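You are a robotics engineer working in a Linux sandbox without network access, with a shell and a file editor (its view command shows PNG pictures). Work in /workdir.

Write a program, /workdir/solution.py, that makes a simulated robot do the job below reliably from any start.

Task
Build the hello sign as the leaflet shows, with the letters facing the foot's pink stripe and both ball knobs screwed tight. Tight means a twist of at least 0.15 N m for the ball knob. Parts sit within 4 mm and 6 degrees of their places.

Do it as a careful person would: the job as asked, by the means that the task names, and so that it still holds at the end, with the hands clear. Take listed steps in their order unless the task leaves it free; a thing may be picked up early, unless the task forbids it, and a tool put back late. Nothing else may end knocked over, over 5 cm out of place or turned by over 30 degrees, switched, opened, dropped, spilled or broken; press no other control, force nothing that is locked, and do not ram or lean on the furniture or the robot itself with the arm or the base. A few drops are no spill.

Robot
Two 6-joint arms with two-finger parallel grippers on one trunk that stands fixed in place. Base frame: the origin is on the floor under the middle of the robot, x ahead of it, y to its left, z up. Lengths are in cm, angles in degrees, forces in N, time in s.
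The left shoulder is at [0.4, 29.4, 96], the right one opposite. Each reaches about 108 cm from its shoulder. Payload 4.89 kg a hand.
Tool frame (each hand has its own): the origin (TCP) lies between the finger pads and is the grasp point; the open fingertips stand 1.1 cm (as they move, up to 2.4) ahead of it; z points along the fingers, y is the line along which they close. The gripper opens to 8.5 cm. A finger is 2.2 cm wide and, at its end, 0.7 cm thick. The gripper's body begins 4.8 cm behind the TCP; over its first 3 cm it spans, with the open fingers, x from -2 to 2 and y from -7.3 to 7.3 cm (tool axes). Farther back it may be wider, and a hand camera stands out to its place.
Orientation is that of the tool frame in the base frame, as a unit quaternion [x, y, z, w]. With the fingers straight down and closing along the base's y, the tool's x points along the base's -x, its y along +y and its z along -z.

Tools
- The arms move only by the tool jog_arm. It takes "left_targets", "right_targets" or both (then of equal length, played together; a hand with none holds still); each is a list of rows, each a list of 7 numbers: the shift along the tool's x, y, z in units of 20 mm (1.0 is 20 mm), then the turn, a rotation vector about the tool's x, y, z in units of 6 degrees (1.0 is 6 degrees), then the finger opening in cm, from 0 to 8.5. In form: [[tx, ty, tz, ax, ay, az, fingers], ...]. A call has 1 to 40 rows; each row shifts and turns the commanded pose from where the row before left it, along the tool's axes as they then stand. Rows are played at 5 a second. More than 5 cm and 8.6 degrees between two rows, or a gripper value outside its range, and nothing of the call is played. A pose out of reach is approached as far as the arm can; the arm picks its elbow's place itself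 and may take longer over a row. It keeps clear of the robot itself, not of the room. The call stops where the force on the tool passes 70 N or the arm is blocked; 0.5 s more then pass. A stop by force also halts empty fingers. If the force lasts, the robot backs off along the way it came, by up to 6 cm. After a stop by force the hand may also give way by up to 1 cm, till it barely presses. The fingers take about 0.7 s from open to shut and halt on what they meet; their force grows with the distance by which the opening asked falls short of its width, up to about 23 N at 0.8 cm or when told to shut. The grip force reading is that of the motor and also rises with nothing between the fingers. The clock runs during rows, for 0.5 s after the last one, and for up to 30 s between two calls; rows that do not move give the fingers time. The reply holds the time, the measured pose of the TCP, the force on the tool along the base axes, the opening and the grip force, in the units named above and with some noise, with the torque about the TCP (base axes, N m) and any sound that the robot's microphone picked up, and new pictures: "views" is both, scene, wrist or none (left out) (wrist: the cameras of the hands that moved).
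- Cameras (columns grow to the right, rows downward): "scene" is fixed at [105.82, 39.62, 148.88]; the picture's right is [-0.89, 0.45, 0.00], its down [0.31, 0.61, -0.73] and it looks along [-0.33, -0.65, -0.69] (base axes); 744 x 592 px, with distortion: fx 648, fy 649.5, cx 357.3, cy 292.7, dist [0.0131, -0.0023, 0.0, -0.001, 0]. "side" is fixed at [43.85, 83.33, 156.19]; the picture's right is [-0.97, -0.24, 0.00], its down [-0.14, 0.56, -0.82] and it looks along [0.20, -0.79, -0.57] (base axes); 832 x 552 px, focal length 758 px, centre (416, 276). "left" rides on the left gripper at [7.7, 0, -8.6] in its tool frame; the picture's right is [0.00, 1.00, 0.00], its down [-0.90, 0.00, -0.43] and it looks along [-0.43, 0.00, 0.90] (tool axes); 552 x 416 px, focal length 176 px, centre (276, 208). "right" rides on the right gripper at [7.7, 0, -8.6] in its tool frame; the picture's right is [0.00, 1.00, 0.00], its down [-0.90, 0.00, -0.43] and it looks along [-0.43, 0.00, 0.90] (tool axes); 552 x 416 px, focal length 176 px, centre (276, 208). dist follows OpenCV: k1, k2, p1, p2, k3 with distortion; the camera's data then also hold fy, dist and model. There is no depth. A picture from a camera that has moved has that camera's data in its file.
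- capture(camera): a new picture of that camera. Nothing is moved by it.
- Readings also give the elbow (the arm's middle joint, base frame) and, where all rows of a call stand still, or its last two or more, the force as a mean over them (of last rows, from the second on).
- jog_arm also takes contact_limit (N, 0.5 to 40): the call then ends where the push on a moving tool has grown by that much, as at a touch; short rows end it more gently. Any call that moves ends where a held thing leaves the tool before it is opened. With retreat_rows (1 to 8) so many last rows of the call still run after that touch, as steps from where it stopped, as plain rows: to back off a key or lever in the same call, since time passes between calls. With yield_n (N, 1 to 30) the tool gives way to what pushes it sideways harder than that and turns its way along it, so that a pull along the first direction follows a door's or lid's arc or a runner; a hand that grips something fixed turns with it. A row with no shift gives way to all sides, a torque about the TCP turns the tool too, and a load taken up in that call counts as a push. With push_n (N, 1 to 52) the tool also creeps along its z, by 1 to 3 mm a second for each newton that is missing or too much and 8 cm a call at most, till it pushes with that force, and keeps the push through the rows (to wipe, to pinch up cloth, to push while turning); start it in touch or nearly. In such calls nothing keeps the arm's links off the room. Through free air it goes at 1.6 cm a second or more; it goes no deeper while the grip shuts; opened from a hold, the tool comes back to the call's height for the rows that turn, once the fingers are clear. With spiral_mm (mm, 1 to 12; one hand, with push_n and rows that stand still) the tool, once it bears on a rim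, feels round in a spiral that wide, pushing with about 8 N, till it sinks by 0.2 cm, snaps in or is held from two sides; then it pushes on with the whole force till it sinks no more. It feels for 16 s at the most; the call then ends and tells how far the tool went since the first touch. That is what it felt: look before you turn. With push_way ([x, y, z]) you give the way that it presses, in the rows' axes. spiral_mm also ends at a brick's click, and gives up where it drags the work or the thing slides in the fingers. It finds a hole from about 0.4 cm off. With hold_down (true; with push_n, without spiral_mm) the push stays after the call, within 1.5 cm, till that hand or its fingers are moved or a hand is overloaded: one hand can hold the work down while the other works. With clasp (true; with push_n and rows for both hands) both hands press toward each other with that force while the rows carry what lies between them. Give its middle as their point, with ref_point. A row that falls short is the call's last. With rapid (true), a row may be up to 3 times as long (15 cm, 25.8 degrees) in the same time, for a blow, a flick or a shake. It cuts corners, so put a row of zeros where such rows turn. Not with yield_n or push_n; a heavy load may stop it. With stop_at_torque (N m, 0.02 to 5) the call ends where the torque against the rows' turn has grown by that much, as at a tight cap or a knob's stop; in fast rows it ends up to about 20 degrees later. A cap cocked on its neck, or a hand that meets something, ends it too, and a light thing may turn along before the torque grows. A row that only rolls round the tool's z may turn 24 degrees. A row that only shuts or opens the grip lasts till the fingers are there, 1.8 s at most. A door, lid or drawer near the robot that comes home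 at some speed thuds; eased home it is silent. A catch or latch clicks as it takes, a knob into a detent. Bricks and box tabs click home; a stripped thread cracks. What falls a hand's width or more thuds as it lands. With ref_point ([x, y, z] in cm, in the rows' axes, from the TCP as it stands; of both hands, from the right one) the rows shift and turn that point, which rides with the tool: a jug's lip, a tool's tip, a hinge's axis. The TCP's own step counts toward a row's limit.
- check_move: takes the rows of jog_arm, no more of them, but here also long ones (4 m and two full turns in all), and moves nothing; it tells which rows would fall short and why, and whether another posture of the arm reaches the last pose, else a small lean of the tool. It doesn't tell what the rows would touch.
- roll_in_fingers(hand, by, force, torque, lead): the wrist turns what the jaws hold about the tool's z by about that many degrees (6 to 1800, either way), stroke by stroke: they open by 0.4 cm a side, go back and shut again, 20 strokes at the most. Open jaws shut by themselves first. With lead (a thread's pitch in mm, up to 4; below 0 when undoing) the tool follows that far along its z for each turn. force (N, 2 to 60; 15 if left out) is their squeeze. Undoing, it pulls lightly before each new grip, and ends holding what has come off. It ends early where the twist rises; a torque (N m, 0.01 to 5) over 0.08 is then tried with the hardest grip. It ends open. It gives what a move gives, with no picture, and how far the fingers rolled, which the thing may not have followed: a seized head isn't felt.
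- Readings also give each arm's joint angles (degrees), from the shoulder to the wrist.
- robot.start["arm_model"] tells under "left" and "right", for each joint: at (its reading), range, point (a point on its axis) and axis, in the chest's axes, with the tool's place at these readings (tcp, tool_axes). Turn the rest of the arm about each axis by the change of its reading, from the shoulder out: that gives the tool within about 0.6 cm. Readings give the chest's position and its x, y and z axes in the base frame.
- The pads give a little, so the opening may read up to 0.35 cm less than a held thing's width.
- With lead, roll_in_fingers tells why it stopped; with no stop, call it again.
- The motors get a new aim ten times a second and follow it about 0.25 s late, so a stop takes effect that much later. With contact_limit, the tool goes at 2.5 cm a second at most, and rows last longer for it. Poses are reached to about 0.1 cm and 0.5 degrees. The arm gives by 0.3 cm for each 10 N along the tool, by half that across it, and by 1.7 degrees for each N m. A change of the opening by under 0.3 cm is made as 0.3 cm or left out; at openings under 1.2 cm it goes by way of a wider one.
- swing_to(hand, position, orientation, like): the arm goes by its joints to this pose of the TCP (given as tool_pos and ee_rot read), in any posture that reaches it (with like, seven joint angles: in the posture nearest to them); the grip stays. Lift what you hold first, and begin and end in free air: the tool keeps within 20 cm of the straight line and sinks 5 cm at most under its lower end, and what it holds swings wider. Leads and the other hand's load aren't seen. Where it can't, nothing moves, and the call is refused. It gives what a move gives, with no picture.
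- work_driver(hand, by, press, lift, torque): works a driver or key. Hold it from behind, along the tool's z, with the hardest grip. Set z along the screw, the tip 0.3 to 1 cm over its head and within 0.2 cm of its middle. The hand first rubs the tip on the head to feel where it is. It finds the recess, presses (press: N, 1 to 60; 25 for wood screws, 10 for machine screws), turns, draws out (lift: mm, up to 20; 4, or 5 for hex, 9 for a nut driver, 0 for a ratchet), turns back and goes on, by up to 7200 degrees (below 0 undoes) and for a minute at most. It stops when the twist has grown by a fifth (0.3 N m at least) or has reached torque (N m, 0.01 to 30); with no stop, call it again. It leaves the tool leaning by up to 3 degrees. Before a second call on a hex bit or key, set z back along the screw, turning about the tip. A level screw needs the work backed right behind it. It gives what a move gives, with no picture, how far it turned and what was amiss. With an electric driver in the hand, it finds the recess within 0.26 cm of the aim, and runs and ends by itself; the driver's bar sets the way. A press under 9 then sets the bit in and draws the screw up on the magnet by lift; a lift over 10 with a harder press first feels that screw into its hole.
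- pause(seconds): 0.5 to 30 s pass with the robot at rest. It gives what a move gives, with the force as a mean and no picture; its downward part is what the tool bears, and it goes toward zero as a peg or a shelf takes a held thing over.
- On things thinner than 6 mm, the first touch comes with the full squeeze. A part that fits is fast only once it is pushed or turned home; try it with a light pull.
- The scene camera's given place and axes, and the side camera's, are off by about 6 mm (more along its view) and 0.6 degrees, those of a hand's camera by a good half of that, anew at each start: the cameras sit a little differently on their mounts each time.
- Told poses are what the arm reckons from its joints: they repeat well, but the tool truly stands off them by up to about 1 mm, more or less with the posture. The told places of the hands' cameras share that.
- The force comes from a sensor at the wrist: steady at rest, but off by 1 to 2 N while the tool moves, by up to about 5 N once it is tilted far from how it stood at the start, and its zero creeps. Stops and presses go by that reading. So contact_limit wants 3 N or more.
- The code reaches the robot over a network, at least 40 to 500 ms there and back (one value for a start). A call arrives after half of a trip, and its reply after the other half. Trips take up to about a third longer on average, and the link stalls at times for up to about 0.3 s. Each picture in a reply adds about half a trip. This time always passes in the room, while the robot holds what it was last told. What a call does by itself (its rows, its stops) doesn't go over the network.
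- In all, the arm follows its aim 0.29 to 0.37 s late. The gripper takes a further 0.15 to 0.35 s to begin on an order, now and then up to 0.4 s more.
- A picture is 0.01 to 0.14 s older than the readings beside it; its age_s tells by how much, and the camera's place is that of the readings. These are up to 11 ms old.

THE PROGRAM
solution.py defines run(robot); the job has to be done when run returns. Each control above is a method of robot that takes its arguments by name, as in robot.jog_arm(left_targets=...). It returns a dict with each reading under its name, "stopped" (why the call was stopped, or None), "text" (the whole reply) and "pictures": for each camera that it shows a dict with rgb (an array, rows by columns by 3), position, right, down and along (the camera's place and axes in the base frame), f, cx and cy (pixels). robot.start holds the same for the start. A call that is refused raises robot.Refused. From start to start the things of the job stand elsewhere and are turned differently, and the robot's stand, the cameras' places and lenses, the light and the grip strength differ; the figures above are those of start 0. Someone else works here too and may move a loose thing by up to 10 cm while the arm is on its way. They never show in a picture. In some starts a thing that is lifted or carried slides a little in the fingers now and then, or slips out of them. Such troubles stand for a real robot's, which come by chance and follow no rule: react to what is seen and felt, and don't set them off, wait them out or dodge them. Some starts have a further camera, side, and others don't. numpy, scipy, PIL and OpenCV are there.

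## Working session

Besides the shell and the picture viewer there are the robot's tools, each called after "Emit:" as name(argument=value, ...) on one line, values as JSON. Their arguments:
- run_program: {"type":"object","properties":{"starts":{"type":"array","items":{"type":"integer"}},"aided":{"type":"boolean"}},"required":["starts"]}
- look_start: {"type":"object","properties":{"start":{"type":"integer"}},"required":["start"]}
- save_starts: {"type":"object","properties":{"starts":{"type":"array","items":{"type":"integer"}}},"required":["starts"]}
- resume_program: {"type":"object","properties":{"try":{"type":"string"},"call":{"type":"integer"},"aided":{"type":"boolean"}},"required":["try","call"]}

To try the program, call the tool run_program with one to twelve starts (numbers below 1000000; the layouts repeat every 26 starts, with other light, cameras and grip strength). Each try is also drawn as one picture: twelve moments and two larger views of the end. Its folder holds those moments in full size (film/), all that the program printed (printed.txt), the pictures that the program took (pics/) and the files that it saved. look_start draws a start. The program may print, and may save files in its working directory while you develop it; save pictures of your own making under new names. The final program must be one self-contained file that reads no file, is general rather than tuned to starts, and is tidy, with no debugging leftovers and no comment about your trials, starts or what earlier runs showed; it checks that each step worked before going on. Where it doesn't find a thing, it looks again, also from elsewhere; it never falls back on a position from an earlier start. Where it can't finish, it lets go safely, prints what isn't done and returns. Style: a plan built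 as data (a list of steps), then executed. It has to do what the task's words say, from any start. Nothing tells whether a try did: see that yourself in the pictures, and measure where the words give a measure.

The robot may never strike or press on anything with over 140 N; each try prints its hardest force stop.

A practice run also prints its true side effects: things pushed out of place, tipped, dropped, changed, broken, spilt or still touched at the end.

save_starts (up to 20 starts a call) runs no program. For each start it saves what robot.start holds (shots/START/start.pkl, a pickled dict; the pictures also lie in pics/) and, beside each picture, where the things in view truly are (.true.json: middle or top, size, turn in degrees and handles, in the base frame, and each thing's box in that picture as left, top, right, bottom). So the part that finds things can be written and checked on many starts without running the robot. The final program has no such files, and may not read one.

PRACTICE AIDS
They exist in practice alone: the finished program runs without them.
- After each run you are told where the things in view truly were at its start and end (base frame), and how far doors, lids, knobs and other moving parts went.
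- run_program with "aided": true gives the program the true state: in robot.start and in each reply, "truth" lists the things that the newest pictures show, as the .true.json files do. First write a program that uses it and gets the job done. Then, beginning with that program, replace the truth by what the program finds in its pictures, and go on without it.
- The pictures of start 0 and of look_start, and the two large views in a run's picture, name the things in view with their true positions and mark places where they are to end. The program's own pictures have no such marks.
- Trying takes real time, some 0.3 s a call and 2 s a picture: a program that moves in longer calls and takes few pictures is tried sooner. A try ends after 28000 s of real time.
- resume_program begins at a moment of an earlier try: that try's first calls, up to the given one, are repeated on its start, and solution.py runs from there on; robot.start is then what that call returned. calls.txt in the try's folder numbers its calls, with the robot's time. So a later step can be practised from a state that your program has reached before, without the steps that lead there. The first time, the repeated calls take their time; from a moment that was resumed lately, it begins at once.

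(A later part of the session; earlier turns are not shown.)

```bash
cd /workdir; cat dev/h_eyes.py
```

```text
# ---------------------------------------------------------------- looking

SURVEY = [(18, 42), (12, 22), (28, 22), (30, 44), (28, 64), (10, 64), (8, 42), (10, 12), (20, 36)]
NEAR, FAR = 16.0, 30.0      # distances of the hand's camera


def camera_for(name):
    return Camera((0.6, 0.6, 1.0, 0.6, 0.6, 0.6) if name == "scene" else (0.4, 0.4, 0.5, 0.4, 0.4, 0.4))


def first_views(robot, arms):
    boxes = Boxes.joined(arm.boxes for arm in arms)
    return [View(robot.start["pictures"][name], camera_for(name), boxes) for name in ("scene", "left", "right")]


class Eyes:
    """Keeps the bench up to date through the scene camera and the working hand's camera."""

    def __init__(self, mover):
        self.mover, self.arm, self.bench = mover, mover.arm, mover.bench
        self.cameras = {name: camera_for(name) for name in (self.arm.side, "scene")}
        self.views = []     # the views since anything was last moved
        self.random = np.random.default_rng(2)

    def capture(self, name=None):
        name = name or self.arm.side
        picture = self.arm.robot.capture(camera=name)["pictures"][name]
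        view = View(picture, self.cameras[name], Boxes.joined([self.arm.boxes, self.bench.idle_arm]))
        view.balance(carry(self.bench.table.pose, grid(np.arange(2.0, 38), np.arange(4.0, 82))), self.bench.blinds())
        self.views.append(view)
        return view

    def viewpoints(self, mark, distance, blinds, face, count=2000):
        """Postures that show a place; first those from a new side, and those that show a face or else its back."""
        draw, outward = self.random.uniform, unit((mark - self.arm.linkage.base) * (1, 1, 0))
        cameras = (turn(np.cross(outward, Z), draw(-10, 45, count)) @ turn(outward, draw(-25, 25, count))
                   @ turn(Z, draw(0, 360, count)) @ turn(X, 180) @ CAMERA_IN_TOOL)
        rays = unit(np.stack([draw(-0.6, 0.6, count), draw(-0.55, 0.05, count), np.ones(count)], 1))
        sights, ranges = -np.einsum("nij,nj->ni", cameras[:, :3, :3], rays), distance * draw(0.95, 1.6, count)
        cameras[:, :3, 3] = mark + ranges[:, None] * sights
        joints, reached = self.arm.linkage.solve(cameras @ inverse(CAMERA_IN_TOOL))
        fine = reached & (sights[:, 2] > 0.45) & ~blinds.hide(mark, cameras[:, :3, 3])
        novelty = np.ones(count)
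        for frame in (view.frame for view in self.views):
            if np.linalg.norm(frame[:3, 3] - mark) < 1.7 * distance:
                changes = np.hstack([sights - unit(frame[:3, 3] - mark), 0.3 * (cameras[:, :3, 0] - frame[:3, 0])])
                novelty = np.minimum(novelty, np.linalg.norm(changes, axis=1))
        worth = (novelty - 1.2 * ranges / distance - 1.5 * (sights[:, 2] - 0.72) ** 2 - 0.2 * self.mover.planner.strain(joints)
                 - np.linalg.norm((joints - self.arm.joints) * JOINT_SWEEP, axis=1) / 400
                 + np.maximum(1.6 * sights @ face, -1.2 * sights @ face))
        joints = joints[fine][np.argsort(-worth[fine])]
        return joints[self.mover.planner.slack(joints, self.arm.gap, self.bench.obstacles(), enough=2.5) > 2.4] \
            if len(joints) else joints

    def look(self, mark, distance, thing=None, face=(0, 0, 0)):
        """Takes a picture of a place from a new side."""
        for farther in (1, 1.6):
            blinds = self.bench.blinds(thing).grown(-0.3)
            blinds = blinds.only(blinds.distances(mark) > 0)
            if any(self.mover.go(joints) for joints in self.viewpoints(mark, farther * distance, blinds, face)[:4]):
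                break
        return self.capture()

    def look_at(self, thing, distance):
        return self.look(carry(thing.pose, [thing.kind.telltale])[0], distance, thing, thing.pose[:3, :3] @ thing.kind.face)

    def survey(self):
        """Looks over the whole table, finds every thing, and works out how far the cameras are off."""
        bench = self.bench
        bench.things, bench.unknown, self.views = [], UNSURVEYED, []
        for number, place in enumerate(SURVEY):
            self.look(bench.place(*place), FAR)
            if number % 4 == 0:
                self.capture("scene")
        bench.table.pose = to_table_end(bench.table.pose, np.arange(-14, 10, 0.5), self.views)
        bench.things.append(find_leaflet(self.views, bench.table.pose))
        for kind in (FOOT, *TULIPS, BLOCK, HOLDER, HEART, *TILES, TILE_L, POST, POST, RAIL, KNOB, KNOB):
            thing = Thing(kind)
            if kind is BLOCK:
                red, purple = (bench.of(tulip)[0].pose[:3, 3] for tulip in (RED_TULIP, PURPLE_TULIP))
                thing.pose = pose((red + purple) / 2 - 0.6 * Z) @ turn(Z, heading(red - purple))
            self.search(thing)
            bench.things.append(thing)
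            if kind is FOOT:
                self.calibrate((8, 6, 4, 3, 2, 2))
                self.search(thing)
        self.calibrate((3, 2, 2))
        bench.unknown = NOTHING

    def calibrate(self, reaches):
        fit([self.bench.table, *self.bench.things], self.views, self.bench.blinds, ON_TABLE, reaches,
            cameras=list(self.cameras.values()))

    def spot(self, thing):
        """Looks for a thing in the views at hand, and tells whether it is in them."""
        hints = [] if thing.pose is None else [thing.pose]
        found, lead = find(thing.kind, self.views, self.bench.table.pose, self.bench.blinds(thing), hints)
        if found:
            self.bench.relocate(thing, found.pose)
            thing.sure = lead > PLAIN
        return bool(found)

    def search(self, thing):
        """Looks at further places of the table till a thing is found."""
        for place in SURVEY:
            if len(self.views) > 1 and self.spot(thing):
                return
            self.look(self.bench.place(*place), FAR)
            self.capture("scene")
        raise Trouble(f"the {thing.kind.name} is nowhere to be seen")

    def examine(self, thing):
        """Looks at a thing from near, and from further sides, till it is plain where and how it lies."""
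        for _ in range(4):
            self.look_at(thing, NEAR)
            if len(self.views) < 2:
                self.capture("scene")
            believed = thing.middle
            self.search(thing)
            if thing.sure and np.linalg.norm(thing.middle - believed) < 4:
                break
        thing.sure = True

    def refit(self, thing, views, spread, axes=None, reaches=(6, 4, 2.5, 2)):
        """Corrects a thing's pose by a little. Tells whether the views bear it out, or None if they hardly show it."""
        blinds, moved = self.bench.blinds(thing), Thing(thing.kind, thing.pose)
        fit([moved], views, lambda _: blinds, spread, reaches, axes)
        expected, share = likeness(moved, views, blinds)
        if expected < 12:
            return None
        best, twin = ways(moved, views, blinds)[0]
        turned = differ(thing.kind, twin.pose, moved.pose) and best > merit(moved, views, blinds) + PLAIN
        if share > 0.3 or turned:
            self.bench.relocate(thing, twin.pose if turned else moved.pose)
        return bool(share > 0.3 and not turned)

    def glance(self):
        """Takes a picture with each camera, and doubts every thing that they should show but do not."""
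        views = [self.capture(), self.capture("scene")]
        for thing in self.bench.things:
            if thing.kind is not LEAFLET and thing is not self.mover.part and not thing.seated:
                expected, share = likeness(thing, views, self.bench.blinds(thing))
                if expected > 15 and share < 0.12:
                    thing.sure, self.views = False, list(views)
        return views

    def catch_up(self):
        """Examines every thing that is in doubt."""
        for thing in self.bench.things:
            if not thing.sure and thing.kind is not LEAFLET:
                self.examine(thing)

    def confirm(self, part, spread):
        """Tells whether a part is where it is believed to be, looking from further sides if need be."""
        self.views, believed = [], part.pose
        for distance in (NEAR, NEAR, FAR):
            part.pose = believed
            self.look_at(part, distance)
            if self.refit(part, self.views, spread):
                return True
        return False
```

```bash
cd /workdir; cat dev/i_build.py
```

```text
# ---------------------------------------------------------------- the plan

POST_TOP = 23.1     # above the table


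@dataclass(eq=False)
class Step:
    """An action of the builder. To build a part in, it brings it from `depth` above to its `seat` in the foot's frame."""
    title: str
    action: str
    kind: Kind = None
    seat: np.ndarray = None
    depth: float = 0.0


def make_plan():
    """The leaflet's steps, with what has to be done before and after them. The foot's stripe is on its -y side."""
    ends = [("left", -1), ("right", 1)]
    tiles = zip((TILE_O, TILE_L, TILE_L, TILE_E, TILE_H), 5.9 + 3.8 * np.arange(5))
    holes = [(YELLOW_TULIP, -8, -2.1), (RED_TULIP, -8, 2.1), (PURPLE_TULIP, 8, 0)]
    return [
        Step("find the parts", "survey"),
        Step("have the foot within reach", "set_foot"),
        Step("lay out the parts that the sign would cut off", "lay_out"),
        *[Step(f"plug in the {name} post", "build_in", POST, shift(4 * end, 0, 0.6) @ turn(Z, 90 + 90 * end), 3.4)
          for name, end in ends],
        *[Step(f"slide in the {kind.name}", "build_in", kind, shift(z=z), POST_TOP + 1.9 - z) for kind, z in tiles],
        Step("put on the top rail", "build_in", RAIL, shift(z=23.7), 2.2),
        *[Step(f"screw on the {name} knob", "build_in", KNOB, shift(4.35 * end, 0, 26.2), 1.0) for name, end in ends],
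        Step("plug in the heart", "build_in", HEART, shift(z=23.2), 1.1),
        *[Step(f"plug in the {kind.name}", "build_in", kind, shift(x, y, 0.6), 3.4) for kind, x, y in holes],
        Step("draw the hand back", "withdraw")]


# ---------------------------------------------------------------- building

HOPS = np.array([   # along the hand camera's line of sight, across it, and the turn
    (0, 0, 0), (0.2, 0, 0), (-0.2, 0, 0), (0, 0, 2.2), (0, 0, -2.2), *(0.2 * turn(Z, [60, 240, 120, 300])[:, :3, 0]),
    (0, 0, 4.4), (0, 0, -4.4), *(0.4 * turn(Z, np.arange(12) * 150)[:, :3, 0])])
IN_HAND = (0.25, 0.04, 0.25, 0.4, 3.0, 0.4)     # how far a held part may be off, in the tool's axes
IN_SOCKET = (0.02, 0.02, 0.002, 0.7, 0.7, 1.0)
SLIGHTLY = (0.3, 0.3, 0.002, 0.02, 0.02, 4.0)
SEATED = (0.2, 0.2, 0.4, 1.0, 1.0, 2.0)
GUIDED = 1.4        # what is in this deep slides home by itself
TIGHT = 0.22        # N m


class Builder:
    """Carries out a plan with one arm; the other one waits out of the way."""

    def __init__(self, robot, plan):
        arms = [Arm(robot, side) for side in ("left", "right")]
        self.bench = Bench(find_table(first_views(robot, arms)))
        middle = self.bench.place(*WORK_MIDDLE)
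        self.arm, self.other_arm = sorted(arms, key=lambda arm: np.linalg.norm(arm.linkage.base - middle))
        self.mover = Mover(self.arm, self.bench)
        self.planner, self.eyes = self.mover.planner, Eyes(self.mover)
        self.todo = list(plan)
        self.part_for = {}                      # by step
        self.handling = None                    # the part last reached for, its stance then, and the grasp
        self.mishaps = collections.Counter()    # by part and grasp
        self.doubts = collections.Counter()     # by part: how often it looked wrong in the fingers

    @property
    def foot(self):
        return self.bench.of(FOOT)[0]

    @property
    def steps(self):
        """The steps still to come in which a part is built in."""
        return [step for step in self.todo if step.kind]

    def step_of(self, part):
        return next(step for step in self.steps if self.part_for[step] is part)

    def goals(self, step, foot=None):
        """The stances in which a step's part may be let go. A tile slides down the rest of its grooves by itself."""
        foot = self.foot.pose if foot is None else foot
        return [Stance(foot @ shift(z=height) @ step.seat, step.depth - height + 1, 0.15 * height, self.foot,
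                       2 if step.kind is KNOB else 65) for height in np.arange(0, max(step.depth - 3.8, 0.5))]

    def future(self, step, foot=None):
        """The obstacles as they will be at a step, leaving out the parts that are loose now."""
        foot = self.foot.pose if foot is None else foot
        built = [s.kind.boxes.at(foot @ s.seat) for s in self.steps[:self.steps.index(step)]]
        return Boxes.joined([self.bench.obstacles(self.foot, *self.bench.loose()), FOOT.boxes.at(foot), *built])

    # ---- getting ready

    def survey(self, _):
        self.bench.idle_arm = self.arm.boxes
        Mover(self.other_arm, self.bench).park()
        self.bench.idle_arm = self.other_arm.boxes
        self.eyes.survey()
        self.eyes.catch_up()
        for kind in (POST, KNOB):   # of two like steps, the one farther from the arm comes first
            first = next(n for n, step in enumerate(self.todo) if step.kind is kind)
            self.todo[first:first + 2] = sorted(self.todo[first:first + 2], key=lambda step: -np.linalg.norm(
                (self.foot.pose @ step.seat)[:3, 3] - self.arm.linkage.base))
        self.share_out()

    def share_out(self):
        """Gives each step its part; of two like parts, the one that is easier to have for it."""
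        for kind in PARTS:
            steps, parts = [step for step in self.steps if step.kind is kind], self.bench.of(kind)
            if len(parts) > 1:
                parts = min(itertools.permutations(parts), key=lambda order: sum(map(self.effort, order, steps)))
            self.part_for.update(zip(steps, parts))

    def effort(self, part, step):
        """The cost of building a part in from where it is, as the sign will be at a step."""
        return min((move.cost for move in self.moves(part, self.goals(step), self.future(step))), default=1000)

    def within_reach(self, step, foot):
        prices = self.planner.prices(step.kind, self.goals(step, foot), self.future(step, foot).grown(0.1))[0]
        return np.isfinite(prices).any()

    def set_foot(self, _):
        """Leaves the foot where it is if the hand gets at all its seats there, else moves it as little as will do."""
        foot = self.foot
        hardest = sorted(self.steps, key=lambda step: self.within_reach(step, foot.pose))
        if self.within_reach(hardest[0], foot.pose):
            return
        changes = [(x, y, angle) for x in range(-4, 5) for y in range(-4, 5) for angle in (0, -10, 10, -20, 20)
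                   if 0 < np.hypot(x, y) <= 4]
        poses = np.array([shift(x, y) @ foot.pose @ turn(Z, angle) for x, y, angle in changes])
        rooms = [clearance(poses[:, None] @ FOOT.boxes.frames, FOOT.boxes.halves, self.bench.blinds(foot, *without), 1) > 0.5
                 for without in ([], self.bench.loose())]
        costs = np.linalg.norm(np.array(changes) * (1, 1, 0.1), axis=1) + 3 * ~rooms[0]
        for frame in poses[rooms[1]][np.argsort(costs[rooms[1]])]:
            outward = 0.7 * unit((frame[:3, 3] - self.arm.linkage.base) * (1, 1, 0))
            if all(self.within_reach(step, pose(outward) @ frame) for step in hardest):
                return self.move_foot(frame)

    def move_foot(self, frame):
        there = FOOT.boxes.at(frame)
        for part in self.bench.loose():
            if clearance(there.frames[None], there.halves, part.boxes, 1)[0] < 0.5:
                self.put_aside(part, [self.foot])
        self.put(self.foot, self.bring(self.foot, lambda: [Stance(frame)]))
        self.eyes.examine(self.foot)
        self.share_out()

    def lay_out(self, _):
        for step in self.steps:
            if self.effort(self.part_for[step], step) >= 1000:
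                with contextlib.suppress(Blocked):
                    self.put_aside(self.part_for[step])

    # ---- moving parts

    def stopovers(self, part, keep_off=()):
        """Where a part can be left for a while: on the table, a post in a socket, a tulip in the block."""
        others = Boxes.joined([self.bench.blinds(part), *(thing.boxes.grown(5) for thing in keep_off)])
        block, holes = self.bench.of(BLOCK)[0], []
        if part.kind is POST:
            holes = [Stance(self.foot.pose @ step.seat @ half, 4.4, 1.0, self.foot)
                     for step in self.steps if step.kind is POST for half in HALF_TURN]
        if part.kind in TULIPS:
            holes = [Stance(block.pose @ shift(x, 0, 0.6), 3.6, 1.0, block) for x in BLOCK_HOLES]
        vacant = [hole for hole in holes if others.distances(hole.pose[:3, 3] + 10 * Z).min() > 1]
        return self.bench.stopovers(part.kind, others, self.arm.linkage.base) + vacant

    def moves(self, part, goals, now, then=None, keep_off=()):
        moves = self.planner.moves(part.kind, self.bench.stance(part), goals, lambda: self.stopovers(part, keep_off), now, then)
        return sorted(moves, key=lambda move: move.cost + 2 * self.mishaps[part, move.grasp])

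    def put_aside(self, part, keep_off=()):
        """Sets a part down on a free place, from which it can be taken when its step comes."""
        step = self.step_of(part)
        later = [self.part_for[s] for s in self.steps[self.steps.index(step) + 1:]]
        then = Boxes.joined([self.future(step), *(thing.boxes for thing in later if thing not in keep_off)])
        self.put(part, self.pick_up(part, lambda: self.goals(step), then, keep_off))

    def bring(self, part, goals):
        """Brings a part above one of its goals, setting it down and taking it anew where one grasp will not do."""
        for _ in range(5):
            move = self.pick_up(part, goals)
            if move.last:
                return move
            self.put(part, move)
        raise Trouble(f"the {part.kind.name} does not come to lie so that it can be built in")

    def pick_up(self, part, goals, then=None, keep_off=()):
        """Takes a part and carries it above the place where it is to go next."""
        for _ in range(8):
            self.eyes.catch_up()
            moves = self.moves(part, goals(), self.bench.obstacles(part), then, keep_off)
            if not moves:
                self.clear_way(part, goals(), then, keep_off)
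                continue
            move = next((move for move in moves[:8] if self.reach_for(part, move)), None)
            if move is None:
                raise Blocked(f"there is no free way to the {part.kind.name}")
            planned, believed = inverse(part.pose) @ move.source, part.pose
            if self.check_bench(part) and apart(part.pose, believed)[0] < 0.7:
                self.carry(part, move, part.pose @ planned)
                return move
        raise Trouble(f"the {part.kind.name} cannot be taken")

    def reach_for(self, part, move):
        grasps = part.kind.grasps
        self.arm.grip(min(grasps.widths[move.grasp] + PLAY + move.wider, WIDEST))
        return self.mover.travel(move.source @ grasps.tools[move.grasp] @ shift(z=-RUN_IN))

    def check_bench(self, part):
        """A last look before a grasp corrects the part's pose. Tells whether things are still where they were."""
        views = self.eyes.glance()
        if self.eyes.refit(part, views, SLIGHTLY) is False:
            part.sure, self.eyes.views = False, views
        return all(thing.sure or thing.kind is LEAFLET for thing in self.bench.things)

    def carry(self, part, move, source):
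        stance = self.bench.stance(part)
        self.eyes.views, self.handling = [], (part, stance, move.grasp)
        self.mover.take(part, move, source)
        self.mover.lift(stance.rise)
        if not self.mover.travel(self.mover.tool_for(shift(z=move.stance.rise) @ move.target)):
            raise Trouble(f"there is no free way for the {part.kind.name}")

    def clear_way(self, part, goals, then, keep_off):
        """Puts aside one of the fewest neighbours that keep the hand from a part."""
        others = [thing for thing in self.bench.loose() if thing is not part and thing not in keep_off]
        near = sorted(others, key=lambda thing: thing.boxes.distances(part.boxes.frames[:, :3, 3]).min())[:5]
        for blockers in itertools.chain(*(itertools.combinations(near, count) for count in (1, 2, 3, 5))):
            if self.moves(part, goals, self.bench.obstacles(part, *blockers), then, keep_off):
                with contextlib.suppress(Blocked):
                    return self.put_aside(blockers[0], [*keep_off, part])
        raise Blocked(f"the hand cannot get at the {part.kind.name}")

    def put(self, part, move):
        """Lets the held part down, onto the table or into its host, and lets go of it."""
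        host, depth = move.stance.host, move.stance.rise - 1
        if host is None:
            part.sure = self.mover.set_down(move.target) and part.kind not in (KNOB, *TULIPS)   # these roll
        else:
            target = inverse(host.pose) @ move.target
            self.enter(part, host, shift(z=depth) @ target, min(0.55 * depth, 0.8))
            if part.kind is KNOB:
                self.screw()
            elif self.mover.lower(shift(z=-0.1) @ host.pose @ target, 0.5, 5) > max(0.4, depth - GUIDED):
                raise Trouble(f"the {part.kind.name} does not go home")
            part.pose = host.pose @ target
            self.mover.release()
        self.handling = None

    # ---- building parts in

    def build_in(self, step):
        """Brings a step's part into its seat, unless it has dropped into that, and sees that it sits there."""
        part = self.part_for[step]
        if not self.sits(part, step):
            self.put(part, self.bring(part, lambda: self.goals(step)))
            if not self.sits(part, step):
                raise Trouble(f"the {part.kind.name} is not seen in its place")
        part.seated = part.sure = True

    def sits(self, part, step):
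        """Whether a part that was let go in its seat, or right above that, is seen in it."""
        seat = self.foot.pose @ step.seat
        if np.linalg.norm((seat - part.pose)[:2, 3]) > 1 or differ(part.kind, part.pose, seat):
            return False
        part.pose = min(seat @ part.kind.alike, key=lambda like: apart(like, part.pose)[1])
        part.sure = self.eyes.confirm(part, SEATED) and apart(part.pose, seat)[0] < 0.6
        return part.sure

    def post_tops(self):
        """The foot's frame, shifted and turned as the tops of the posts have it."""
        tops = np.array([(inverse(self.foot.pose) @ post.pose @ (0, 0, 22.5, 1))[:2] for post in self.bench.of(POST)])
        left, right = tops[tops[:, 0].argsort()]
        return self.foot.pose @ shift(*tops.mean(0)) @ turn(Z, heading(right - left))

    def sight(self, part, host, on_posts):
        """Sees how the part sits in the fingers, and how that stands which is to take it."""
        views = [self.eyes.capture(), self.eyes.capture("scene")]
        self.eyes.views, tool = [], self.arm.tool
        part.pose = tool @ self.mover.hold
        held_right = self.eyes.refit(part, views, IN_HAND, tool, (10, 6, 4, 2.5, 2))
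        self.mover.hold = inverse(tool) @ part.pose
        if held_right is False and self.doubts[part] < 2:
            self.doubts[part] += 1
            raise Trouble(f"the {part.kind.name} does not sit in the fingers as it should")
        if self.eyes.refit(host, views, SLIGHTLY) is False:
            host.sure = False
            raise Trouble(f"the {host.kind.name} is not where it was")
        for post in self.bench.of(POST) if on_posts else ():
            self.eyes.refit(post, views, IN_SOCKET, post.pose @ shift(z=1.7))

    def enter(self, part, host, mouth, probe):
        """Brings the part `probe` deep into the mouth of its seat: by sight, and where that is not enough by feel."""
        on_posts = mouth[2, 3] > POST_TOP
        hops = HOPS[HOPS[:, 2] == 0] if len(part.kind.alike) > 2 else HOPS
        for count in (5, len(hops)):
            self.sight(part, host, on_posts)
            found = self.mover.feel_in((self.post_tops() if on_posts else host.pose) @ mouth, probe, hops, count)
            if found is not None:
                self.mover.hold = self.mover.hold @ inverse(found) @ host.pose @ mouth
                return
        raise Trouble(f"the {part.kind.name} does not find its way in")

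    def screw(self):
        """Turns the knob that has caught its stud till it is tight."""
        for _ in range(6):
            stopped = self.arm.call("roll_in_fingers", hand=self.arm.side, by=720, force=15, lead=1.0, torque=TIGHT)
            if "torque asked for" in stopped:
                return
        self.mover.release()
        raise Trouble("the knob does not come tight")

    def withdraw(self, _=None):
        self.mover.park()

    # ---- when things go wrong

    def do(self, step, attempts=6):
        """Does a step; after trouble it frees the hand and tries again."""
        for attempt in range(1, attempts + 1):
            try:
                self.free_hand()
                return getattr(self, step.action)(step)
            except Trouble as trouble:
                print(f"Trouble while trying to {step.title}: {trouble}.")
                if attempt == attempts:
                    raise

    def free_hand(self):
        """Draws back from a part that was being handled; if that is still held, sets it down on a free place."""
        if self.handling is None:
            return
        (part, origin, grasp), mover = self.handling, self.mover
        self.mishaps[part, grasp] += 1
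        self.eyes.views, part.sure = [], False
        if mover.part:
            part.pose = self.arm.tool @ mover.hold
        if not mover.holding:
            mover.part = self.handling = None
            self.arm.grip(max(self.arm.opening, self.arm.gap + PLAY / 2))
            self.arm.line(self.arm.tool @ shift(z=-RUN_IN), contact_limit=15)
            return
        mover.lift(self.bench.stance(part).rise)
        obstacles, here = self.bench.obstacles(part), part.pose[:2, 3]
        held = Grasps(inverse(mover.hold)[None], part.kind.grasps.widths[[grasp]], np.zeros(1))
        stances = [stance for stance in self.stopovers(part)
                   if np.linalg.norm(stance.pose[:2, 3] - here) > (1.5 if stance.host else 6)]
        moves = []
        if stances:
            costs, poses, _ = self.planner.prices(part.kind, stances, obstacles, grasps=held)
            moves = [Move(cost + 5 * bool(stance.host), grasp, None, 0, stance, target, False)
                     for cost, stance, target in zip(costs[:, 0], stances, poses[:, 0]) if np.isfinite(cost)]
        for move in [*sorted(moves, key=lambda move: move.cost)[:4], Move(0, grasp, None, 0, origin, origin.pose, False)]:
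            if mover.travel(mover.tool_for(shift(z=move.stance.rise) @ move.target)):
                self.put(part, move)
                part.sure = False
                return
        raise Trouble(f"there is no place for the {part.kind.name}")

    def give_up(self):
        """Sets down what is held and draws the hand back."""
        for action in (self.free_hand, self.mover.let_go, self.withdraw):
            with contextlib.suppress(Trouble):
                action()


def run(robot):
    builder = Builder(robot, make_plan())
    try:
        while builder.todo:
            builder.do(builder.todo[0])
            builder.todo.pop(0)
    except Trouble:
        builder.give_up()
        print("Not done:", "; ".join(step.title for step in builder.todo))
```

```bash
cd /workdir; cat dev/g_bench.py dev/e_arm.py dev/x_log.py
```

```text
# ---------------------------------------------------------------- the bench

ROOM = Boxes.spanning(                  # in the table's frame:
    (-150, 100, -20, -1.3, -74, 120),   # the wall at its end,
    (62, 90, -20, 200, 0, 120),         # what lies behind it,
    (6, 34, 85, 160, 0, 8),             # another kit
    (39, 62, 74, 120, 0, 28))           # and that kit's leaflet
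WORK_MIDDLE = (20, 40)
UNSURVEYED = Boxes.spanning((-150, 100, -20, 7, -74, 120), (-2, 62, -20, 200, 0, 17), (36, 62, -20, 200, 0, 28))


class Bench:
    """What is known of the table and of the things on it."""

    def __init__(self, table):
        self.table, self.things = table, []
        self.unknown, self.idle_arm = UNSURVEYED, NOTHING

    def place(self, x, y, z=0.0):
        return carry(self.table.pose, [(x, y, z)])[0]

    def of(self, kind):
        return [thing for thing in self.things if thing.kind is kind]

    def loose(self):
        """The parts that are still to be built in."""
        return [thing for thing in self.things if thing.kind in PARTS and not thing.seated]

    def relocate(self, thing, frame):
        """Notes a thing's new pose. What is built into the foot goes along with it."""
        for part in self.things if thing in self.of(FOOT) else ():
            if part.seated:
                part.pose = frame @ inverse(thing.pose) @ part.pose
        thing.pose = frame

    def blinds(self, *without):
        """All that stands on the table or round it."""
        return Boxes.joined([ROOM.at(self.table.pose), *(thing.boxes for thing in self.things if thing not in without)])

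    def obstacles(self, *without):
        return Boxes.joined([self.table.boxes, self.unknown.at(self.table.pose), self.idle_arm, self.blinds(*without)])

    def stance(self, part):
        """Where a part is, what it is plugged into, and how far it has to rise to come free of what is round it."""
        rises, boxes = np.arange(1.0, 26, 0.5), part.boxes
        room = clearance(shift(z=rises)[:, None] @ boxes.frames, boxes.halves, self.blinds(part), 1)
        hosts = [thing for thing in self.of(FOOT) + self.of(BLOCK) if thing is not part and part.pose[2, 2] > 0.98
                 and thing.boxes.grown(-0.4).distances(part.pose[:3, 3]).min() == 0]
        return Stance(part.pose, rises[(room > 0.4).argmax()], host=next(iter(hosts), None))

    def stopovers(self, kind, others, base, count=8):
        """For each way in which a part can rest, stances on the roomiest places within easy reach of an arm's base."""
        places = grid(np.arange(6.0, 38, 2), np.arange(12.0, 80, 2)).reshape(-1, 3)
        far = np.linalg.norm(carry(self.table.pose, places) - base, axis=1)
        liking = -np.maximum([16 - places[:, 0], 22 - places[:, 1], places[:, 1] - 66, far - 82], 0).T @ (0.5, 0.2, 0.3, 0.25)
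        stances = []
        for rest in kind.rests:
            round_and_upright = len(kind.alike) > 2 and rest[2, 2] > 0.9
            for angle in range(0, 1 if round_and_upright else 360, 30):
                poses = pose(places) @ turn(Z, angle) @ rest
                on_table = carry(poses, kind.boxes.corners())[..., 0].min(1) > 4
                room = clearance((self.table.pose @ poses)[:, None] @ kind.boxes.frames, kind.boxes.halves, others, 6)
                worth = np.where(on_table & (room > 1.2), room + liking, -np.inf)
                for _ in range(3 * count if round_and_upright else count):
                    n = worth.argmax()
                    if np.isfinite(worth[n]):
                        stances.append(Stance(self.table.pose @ poses[n], cost=0.15 * (6 - worth[n])))
                        worth[np.linalg.norm(places - places[n], axis=1) < 7] = -np.inf
        return stances


class Mover:
    """Moves an arm, and what it holds, clear of what is on the bench."""

    def __init__(self, arm, bench):
        self.arm, self.bench, self.planner = arm, bench, Planner(arm.linkage)
        self.part = self.hold = self.width = None   # what the fingers hold, its pose in the tool's frame, its width

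    def go(self, joints):
        """Goes to a posture if there is a free way. A part is carried above the table only."""
        load = allowed = None
        if self.part:
            load, to_table = self.part.kind.boxes.at(self.hold), inverse(self.bench.table.pose)
            edge = min((to_table @ self.arm.linkage.tool([self.arm.joints, joints]))[:, 0, 3].min() - 1, 7)
            allowed = lambda tools: (to_table @ tools)[:, 0, 3] > edge
        way = self.planner.path(self.arm.joints, joints, self.arm.gap, self.bench.obstacles(self.part), load, allowed)
        if way is not None:
            self.arm.follow(way)
        return way is not None

    def travel(self, tool):
        joints, reached = self.arm.linkage.solve(tool)
        return reached and self.go(joints)

    def park(self):
        """Folds the arm back, as far from the middle of the work as the room lets it."""
        postures = np.array([(swing, -40, 120, 80, 90, self.arm.joints[5]) for swing in range(-30, 61, 10)], float)
        room = self.planner.slack(postures, self.arm.gap, self.bench.obstacles(), enough=5)
        away = np.linalg.norm(self.arm.linkage.tool(postures)[:, :3, 3] - self.bench.place(*WORK_MIDDLE), axis=1)
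        return any(self.go(postures[n]) for n in np.argsort(-10 * room - np.minimum(away, 70))[:3])

    def take(self, part, move, source):
        """Goes straight in with open fingers and shuts them on a part."""
        grasps = part.kind.grasps
        tool, width = source @ grasps.tools[move.grasp], grasps.widths[move.grasp]
        if self.arm.line(tool, contact_limit=8):
            raise Trouble(f"the fingers met something on the way to the {part.kind.name}")
        self.part, self.hold, self.width, part.pose = part, inverse(tool) @ source, width, source
        self.arm.grip(0, **({"yield_n": 10} if move.wider else {}))
        if abs(self.arm.gap - width) > (0.7 if part.kind is KNOB and not move.last else 0.27):
            self.width = max(width, self.arm.gap)
            self.release()
            raise Trouble(f"the {part.kind.name} is not in the fingers as it should be")
        self.width = self.arm.gap

    @property
    def holding(self):
        return self.part is not None and self.arm.gap > self.width - max(0.3, 0.22 * self.width)

    def check_hold(self):
        if not self.holding:
            raise Trouble(f"the {self.part.kind.name} has left the fingers")

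    def tool_for(self, part_pose):
        return part_pose @ inverse(self.hold)

    def lift(self, height):
        self.arm.line(shift(z=height) @ self.arm.tool)

    def lower(self, part_pose, stride, limit):
        """Brings the held part straight to a pose, or till it touches. Tells by how much it stays above that pose."""
        goal = self.tool_for(part_pose)
        self.arm.line(goal, stride, contact_limit=limit)
        self.check_hold()
        return self.arm.tool[2, 3] - goal[2, 3]

    def feel_in(self, mouth, probe, hops, count):
        """Lets the held part down at places round a mouth, and from then on round any where it sinks deeper.

        Gives the pose at which it went in, or None.
        """
        sight = heading((mouth - self.arm.tool @ CAMERA_IN_TOOL)[:3, 3])
        centre, least, tried, raised = np.zeros(3), np.inf, [], []
        for _ in range(count):
            tried.append(next(hop for hop in centre + hops
                              if all(np.linalg.norm((hop - old) * (1, 1, 0.08)) > 0.1 for old in tried)))
            along, across, angle = tried[-1]
            aim = pose(mouth[:3, 3]) @ turn(Z, sight) @ shift(along, across) @ turn(Z, angle - sight) @ pose(axes=mouth[:3, :3])
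            above = self.tool_for(shift(z=0.6) @ aim)
            self.arm.jog([*raised, *between([self.arm.tool, *raised][-1], above, 2)])
            short = self.lower(shift(z=-probe) @ aim, 0.15, 3)
            if short < 0.55 * probe:
                return aim
            if short < least - 0.08:
                centre, least = tried[-1], short
            raised = [shift(z=probe - short + 0.6) @ self.arm.tool]
        self.arm.jog(raised)
        return None

    def set_down(self, part_pose):
        """Lets the held part down and go. Tells whether it came to rest at the height expected."""
        short = self.lower(shift(z=-0.2) @ part_pose, 0.3, 3.5)
        if short > 3.5:
            raise Trouble(f"something is in the way under the {self.part.kind.name}")
        self.part.pose = part_pose
        self.release()
        return short < 0.8

    def let_go(self):
        """Lowers what is held till it rests on something, and opens the fingers."""
        if self.holding:
            lowest = self.part.kind.boxes.at(self.arm.tool @ self.hold).corners()[:, 2].min()
            self.arm.line(shift(z=TABLE_TOP - 0.3 - lowest) @ self.arm.tool, 0.5, contact_limit=4)
            self.release()

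    def release(self):
        """Opens the fingers and draws them back."""
        self.arm.grip(min(self.width + PLAY, WIDEST))
        self.part = None
        self.arm.line(self.arm.tool @ shift(z=-RUN_IN))


# ---------------------------------------------------------------- driving an arm

class Trouble(Exception):
    """Something did not go as it should have."""


class Blocked(Trouble):
    """No way was found to do something; nothing has been moved."""


class Arm:
    """One arm of the robot. Every move is reckoned from the pose that was last read."""

    def __init__(self, robot, side):
        self.robot, self.side = robot, side
        self.linkage = Linkage(side, robot.start)
        self.reading = robot.start
        self.opening = min(self.gap, WIDEST)

    def read(self, name):
        return self.reading[f"{self.side}_{name}"]

    @property
    def tool(self):
        return pose(self.read("tool_pos"), Rotation.from_quat(self.read("ee_rot")).as_matrix())

    @property
    def joints(self):
        return np.delete(self.read("joint angles"), 2)

    @property
    def gap(self):
        return self.read("finger_gap")

    @property
    def boxes(self):
        return self.linkage.boxes(self.joints, self.gap)

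    def call(self, control, **arguments):
        """Uses one of the robot's moving controls, and tells why that was stopped, if it was."""
        try:
            self.reading = getattr(self.robot, control)(**arguments)
        except self.robot.Refused as refusal:
            raise Trouble(str(refusal)) from refusal
        return self.reading["stopped"] or ""

    def jog(self, poses, **options):
        """Goes through the poses. Tells whether a limit that was set ended it early; any other stop is trouble."""
        steps = [twist_between(a, b) for a, b in zip([self.tool, *poses], poses)]
        rows = [[*map(float, step[:3] / 2), *map(float, np.degrees(step[3:]) / 6), float(self.opening)]
                for step in steps]
        for first in range(0, len(rows), 40):
            stopped = self.call("jog_arm", **{f"{self.side}_targets": rows[first:first + 40]}, views="none", **options)
            if "as much as was asked" in stopped:
                return True
            if stopped:
                raise Trouble(stopped)
        return False

    def line(self, goal, stride=2.0, **options):
        distance, angle = apart(self.tool, goal)
        return self.jog(between(self.tool, goal, int(max(distance / stride, angle / 6)) + 1), **options)

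    def stay(self, rows=3, **options):
        return self.jog([self.tool] * rows, **options)

    def follow(self, postures):
        """Goes along straight ways between postures, slowing at each of them."""
        for a, b in zip(postures, postures[1:]):
            fine = self.linkage.tool(np.linspace(a, b, 201))
            pace = np.array([apart(p, q) for p, q in zip(fine, fine[1:])]) / (3.0, 6.5)
            covered = np.r_[0, np.cumsum(pace.max(1))]
            count = int(covered[-1]) + 2
            share = np.linspace(0, 1, count + 2)[1:]
            eased = 0.7 * share + 0.3 * share * share * (3 - 2 * share)
            along = np.interp(eased * covered[-1], covered, np.linspace(0, 1, 201))
            way = self.linkage.tool(a + along[:, None] * (b - a))
            self.jog(way)
            if apart(self.tool, way[-1])[0] > 1.5:
                raise Trouble("the arm did not get through")

    def grip(self, opening, **options):
        self.opening = opening
        self.stay(**options)


# ---------------------------------------------------------------- dev only
import pickle, time, traceback, types
np.set_printoptions(precision=2,suppress=True,linewidth=200)
NAMES={'foot':'sign foot','post':'grooved post','rail':'top rail','knob':'ball knob','heart':'heart topper','tulip block':'tulip block','tile holder':'tile holder'}
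D=types.SimpleNamespace(truth=[],n=0,b=None,f=open('log.txt','w'),caps=open('caps.pkl','wb'),t=0)
def log(*a):print(*a,file=D.f,flush=True)
def who(k=3,n=5):return '<'.join(f.name for f in traceback.extract_stack()[-k:-k-n:-1] if not f.name.startswith(('<','w_')))
def terr(th):
    k=th.kind;n=NAMES.get(k.name,'letter tile' if 'letter' in k.name else 'wooden tulip' if 'tulip' in k.name else None)
    c=[t for t in D.truth if t['name']==n]
    if not c or th.pose is None:return ''
    cs=k.boxes.corners();mid=carry(th.pose,[(cs.min(0)+cs.max(0))/2 if k is not KNOB else (0,0,-.275)])[0]
    t=min(c,key=lambda t:np.linalg.norm(t['centre']-mid));tilt=np.degrees(np.arccos(np.clip(th.pose[2,2],-1,1)))
    return f"err {mid-t['centre']} yaw {(heading(th.pose[:3,0])-t['yaw']+180)%360-180:.0f} tilt {tilt:.0f}/{t['tilt']}"
class Logged:
    def __init__(s,robot):s._r=robot;s.start=robot.start;s.Refused=robot.Refused
    def __getattr__(s,name):
        def w_call(**kw):
            r=getattr(s._r,name)(**kw);D.n+=1;D.t=r.get('t',D.t)
            h='left' if 'left_targets' in kw else 'right' if 'right_targets' in kw else D.b.arm.side
            if name=='capture':
                if 'truth' in r:D.truth=list({(t['name'],tuple(t['centre'])):t for t in (D.truth if D.last=='capture' else [])+r['truth']}.values())
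                D.pic=r['pictures'][kw['camera']];log(' ',D.n,'capture',kw['camera'],who(3,4))
            else:log(' ',D.n,name,who(5),len(kw.get(h+'_targets',[])),{k:v for k,v in kw.items() if 'targets' not in k and k!='views'} or '',D.t,r.get(h+'_tool_pos'),r.get(h+'_contact_force'),r.get(h+'_finger_gap'),r.get('stopped') or '',*[l for l in r['text'].split('\n') if 'sound' in l or (name=='roll_in_fingers' and 'roll' in l)])
            D.last=name;D.text=r['text']
            return r
        return w_call
def wrap(cls,name):
    def deco(f):
        old=getattr(cls,name);setattr(cls,name,lambda *a,**k:f(old,*a,**k))
    return deco
@wrap(Builder,'__init__')
def w_init(old,b,*a):D.b=b;D.last='';old(b,*a)
@wrap(Eyes,'capture')
def w_cap(old,e,name=None):
    v=old(e,name);m=e.mover
    pickle.dump(dict(n=D.n,cam=name or e.arm.side,pic=D.pic,boxes=(v.robot_boxes.frames,v.robot_boxes.halves),error=v.camera.error,hue=v.table_hue,table=e.bench.table.pose,
        things=[(t.kind.name,t.pose,t.seated) for t in e.bench.things],truth=D.truth,tool=e.arm.tool,gap=e.arm.gap,joints=e.arm.joints,held=m.part and (e.bench.things.index(m.part),m.hold),who=who(3,4)),D.caps);D.caps.flush()
    return v
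_find=find
def find(kind,views,table,blinds,*a,**k):
    t,lead=_find(kind,views,table,blinds,*a,**k)
    log('FIND',D.n,kind.name,len(views),'lead %.0f'%lead,*(['like %.0f %.2f'%likeness(t,views,blinds),t.middle,terr(t)] if t else ['NONE']))
    return t,lead
@wrap(Eyes,'refit')
def w_refit(old,e,t,views,spread,*a):
    p=t.pose;before=terr(t);r=old(e,t,views,spread,*a)
    log('REFIT',D.n,who(3,2),t.kind.name,r,'like %.0f %.2f'%likeness(t,views,e.bench.blinds(t)),'moved %.2f %.1f'%apart(p,t.pose),'|',before,'->',terr(t));return r
@wrap(Eyes,'glance')
def w_glance(old,e):
    r=old(e);u=[t.kind.name for t in e.bench.things if not t.sure and t.kind is not LEAFLET]
    if u:log('DOUBT',D.n,u)
    return r
@wrap(Eyes,'survey')
def w_survey(old,e):
    old(e);log('TABLE',e.bench.table.pose[:3,3],heading(e.bench.table.pose[:3,0]),[c.error*[1,1,1,57,57,57] for c in e.cameras.values()])
@wrap(Builder,'carry')
def w_carry(old,b,part,m,src):
    g=part.kind.grasps;sl=lambda P:round(np.degrees(np.arccos(min(1,-(P@g.tools[m.grasp])[2,2]))))
    log('CARRY',D.n,part.kind.name,'last' if m.last else 'host' if m.stance.host else 'table','cost %.1f'%m.cost,'g',m.grasp,g.widths[m.grasp],'slants',sl(m.source),sl(m.target),'wider',m.wider,'to',m.target[:3,3]);old(b,part,m,src)
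@wrap(Builder,'do')
def w_do(old,b,step):
    log('STEP',D.n,step.title,'t',D.t,'cpu %.0f'%time.process_time());old(b,step)
    log('DONE',D.n,*[l for l in D.text.split('\n') if 'hardest' in l])
    pickle.dump(dict(table=b.bench.table.pose,things=[(t.kind.name,t.pose,t.sure,t.seated) for t in b.bench.things],errors={k:c.error for k,c in b.eyes.cameras.items()},idle=(b.bench.idle_arm.frames,b.bench.idle_arm.halves),
        todo=[(s.title,b.bench.things.index(b.part_for[s]) if s in b.part_for else None) for s in b.todo[1:]],side=b.arm.side),open(f'state{D.n}.pkl','wb'))
_print=print
def print(*a,**k):
    _print(*a,**k)
    if 'file' not in k:log('PRINT',D.n,*a)
_run=run
def run(robot):
    pickle.dump(dict(robot.start),open('start.pkl','wb'))
    _run(Logged(robot));log('END',D.n,D.t,'cpu %.0f'%time.process_time())
```

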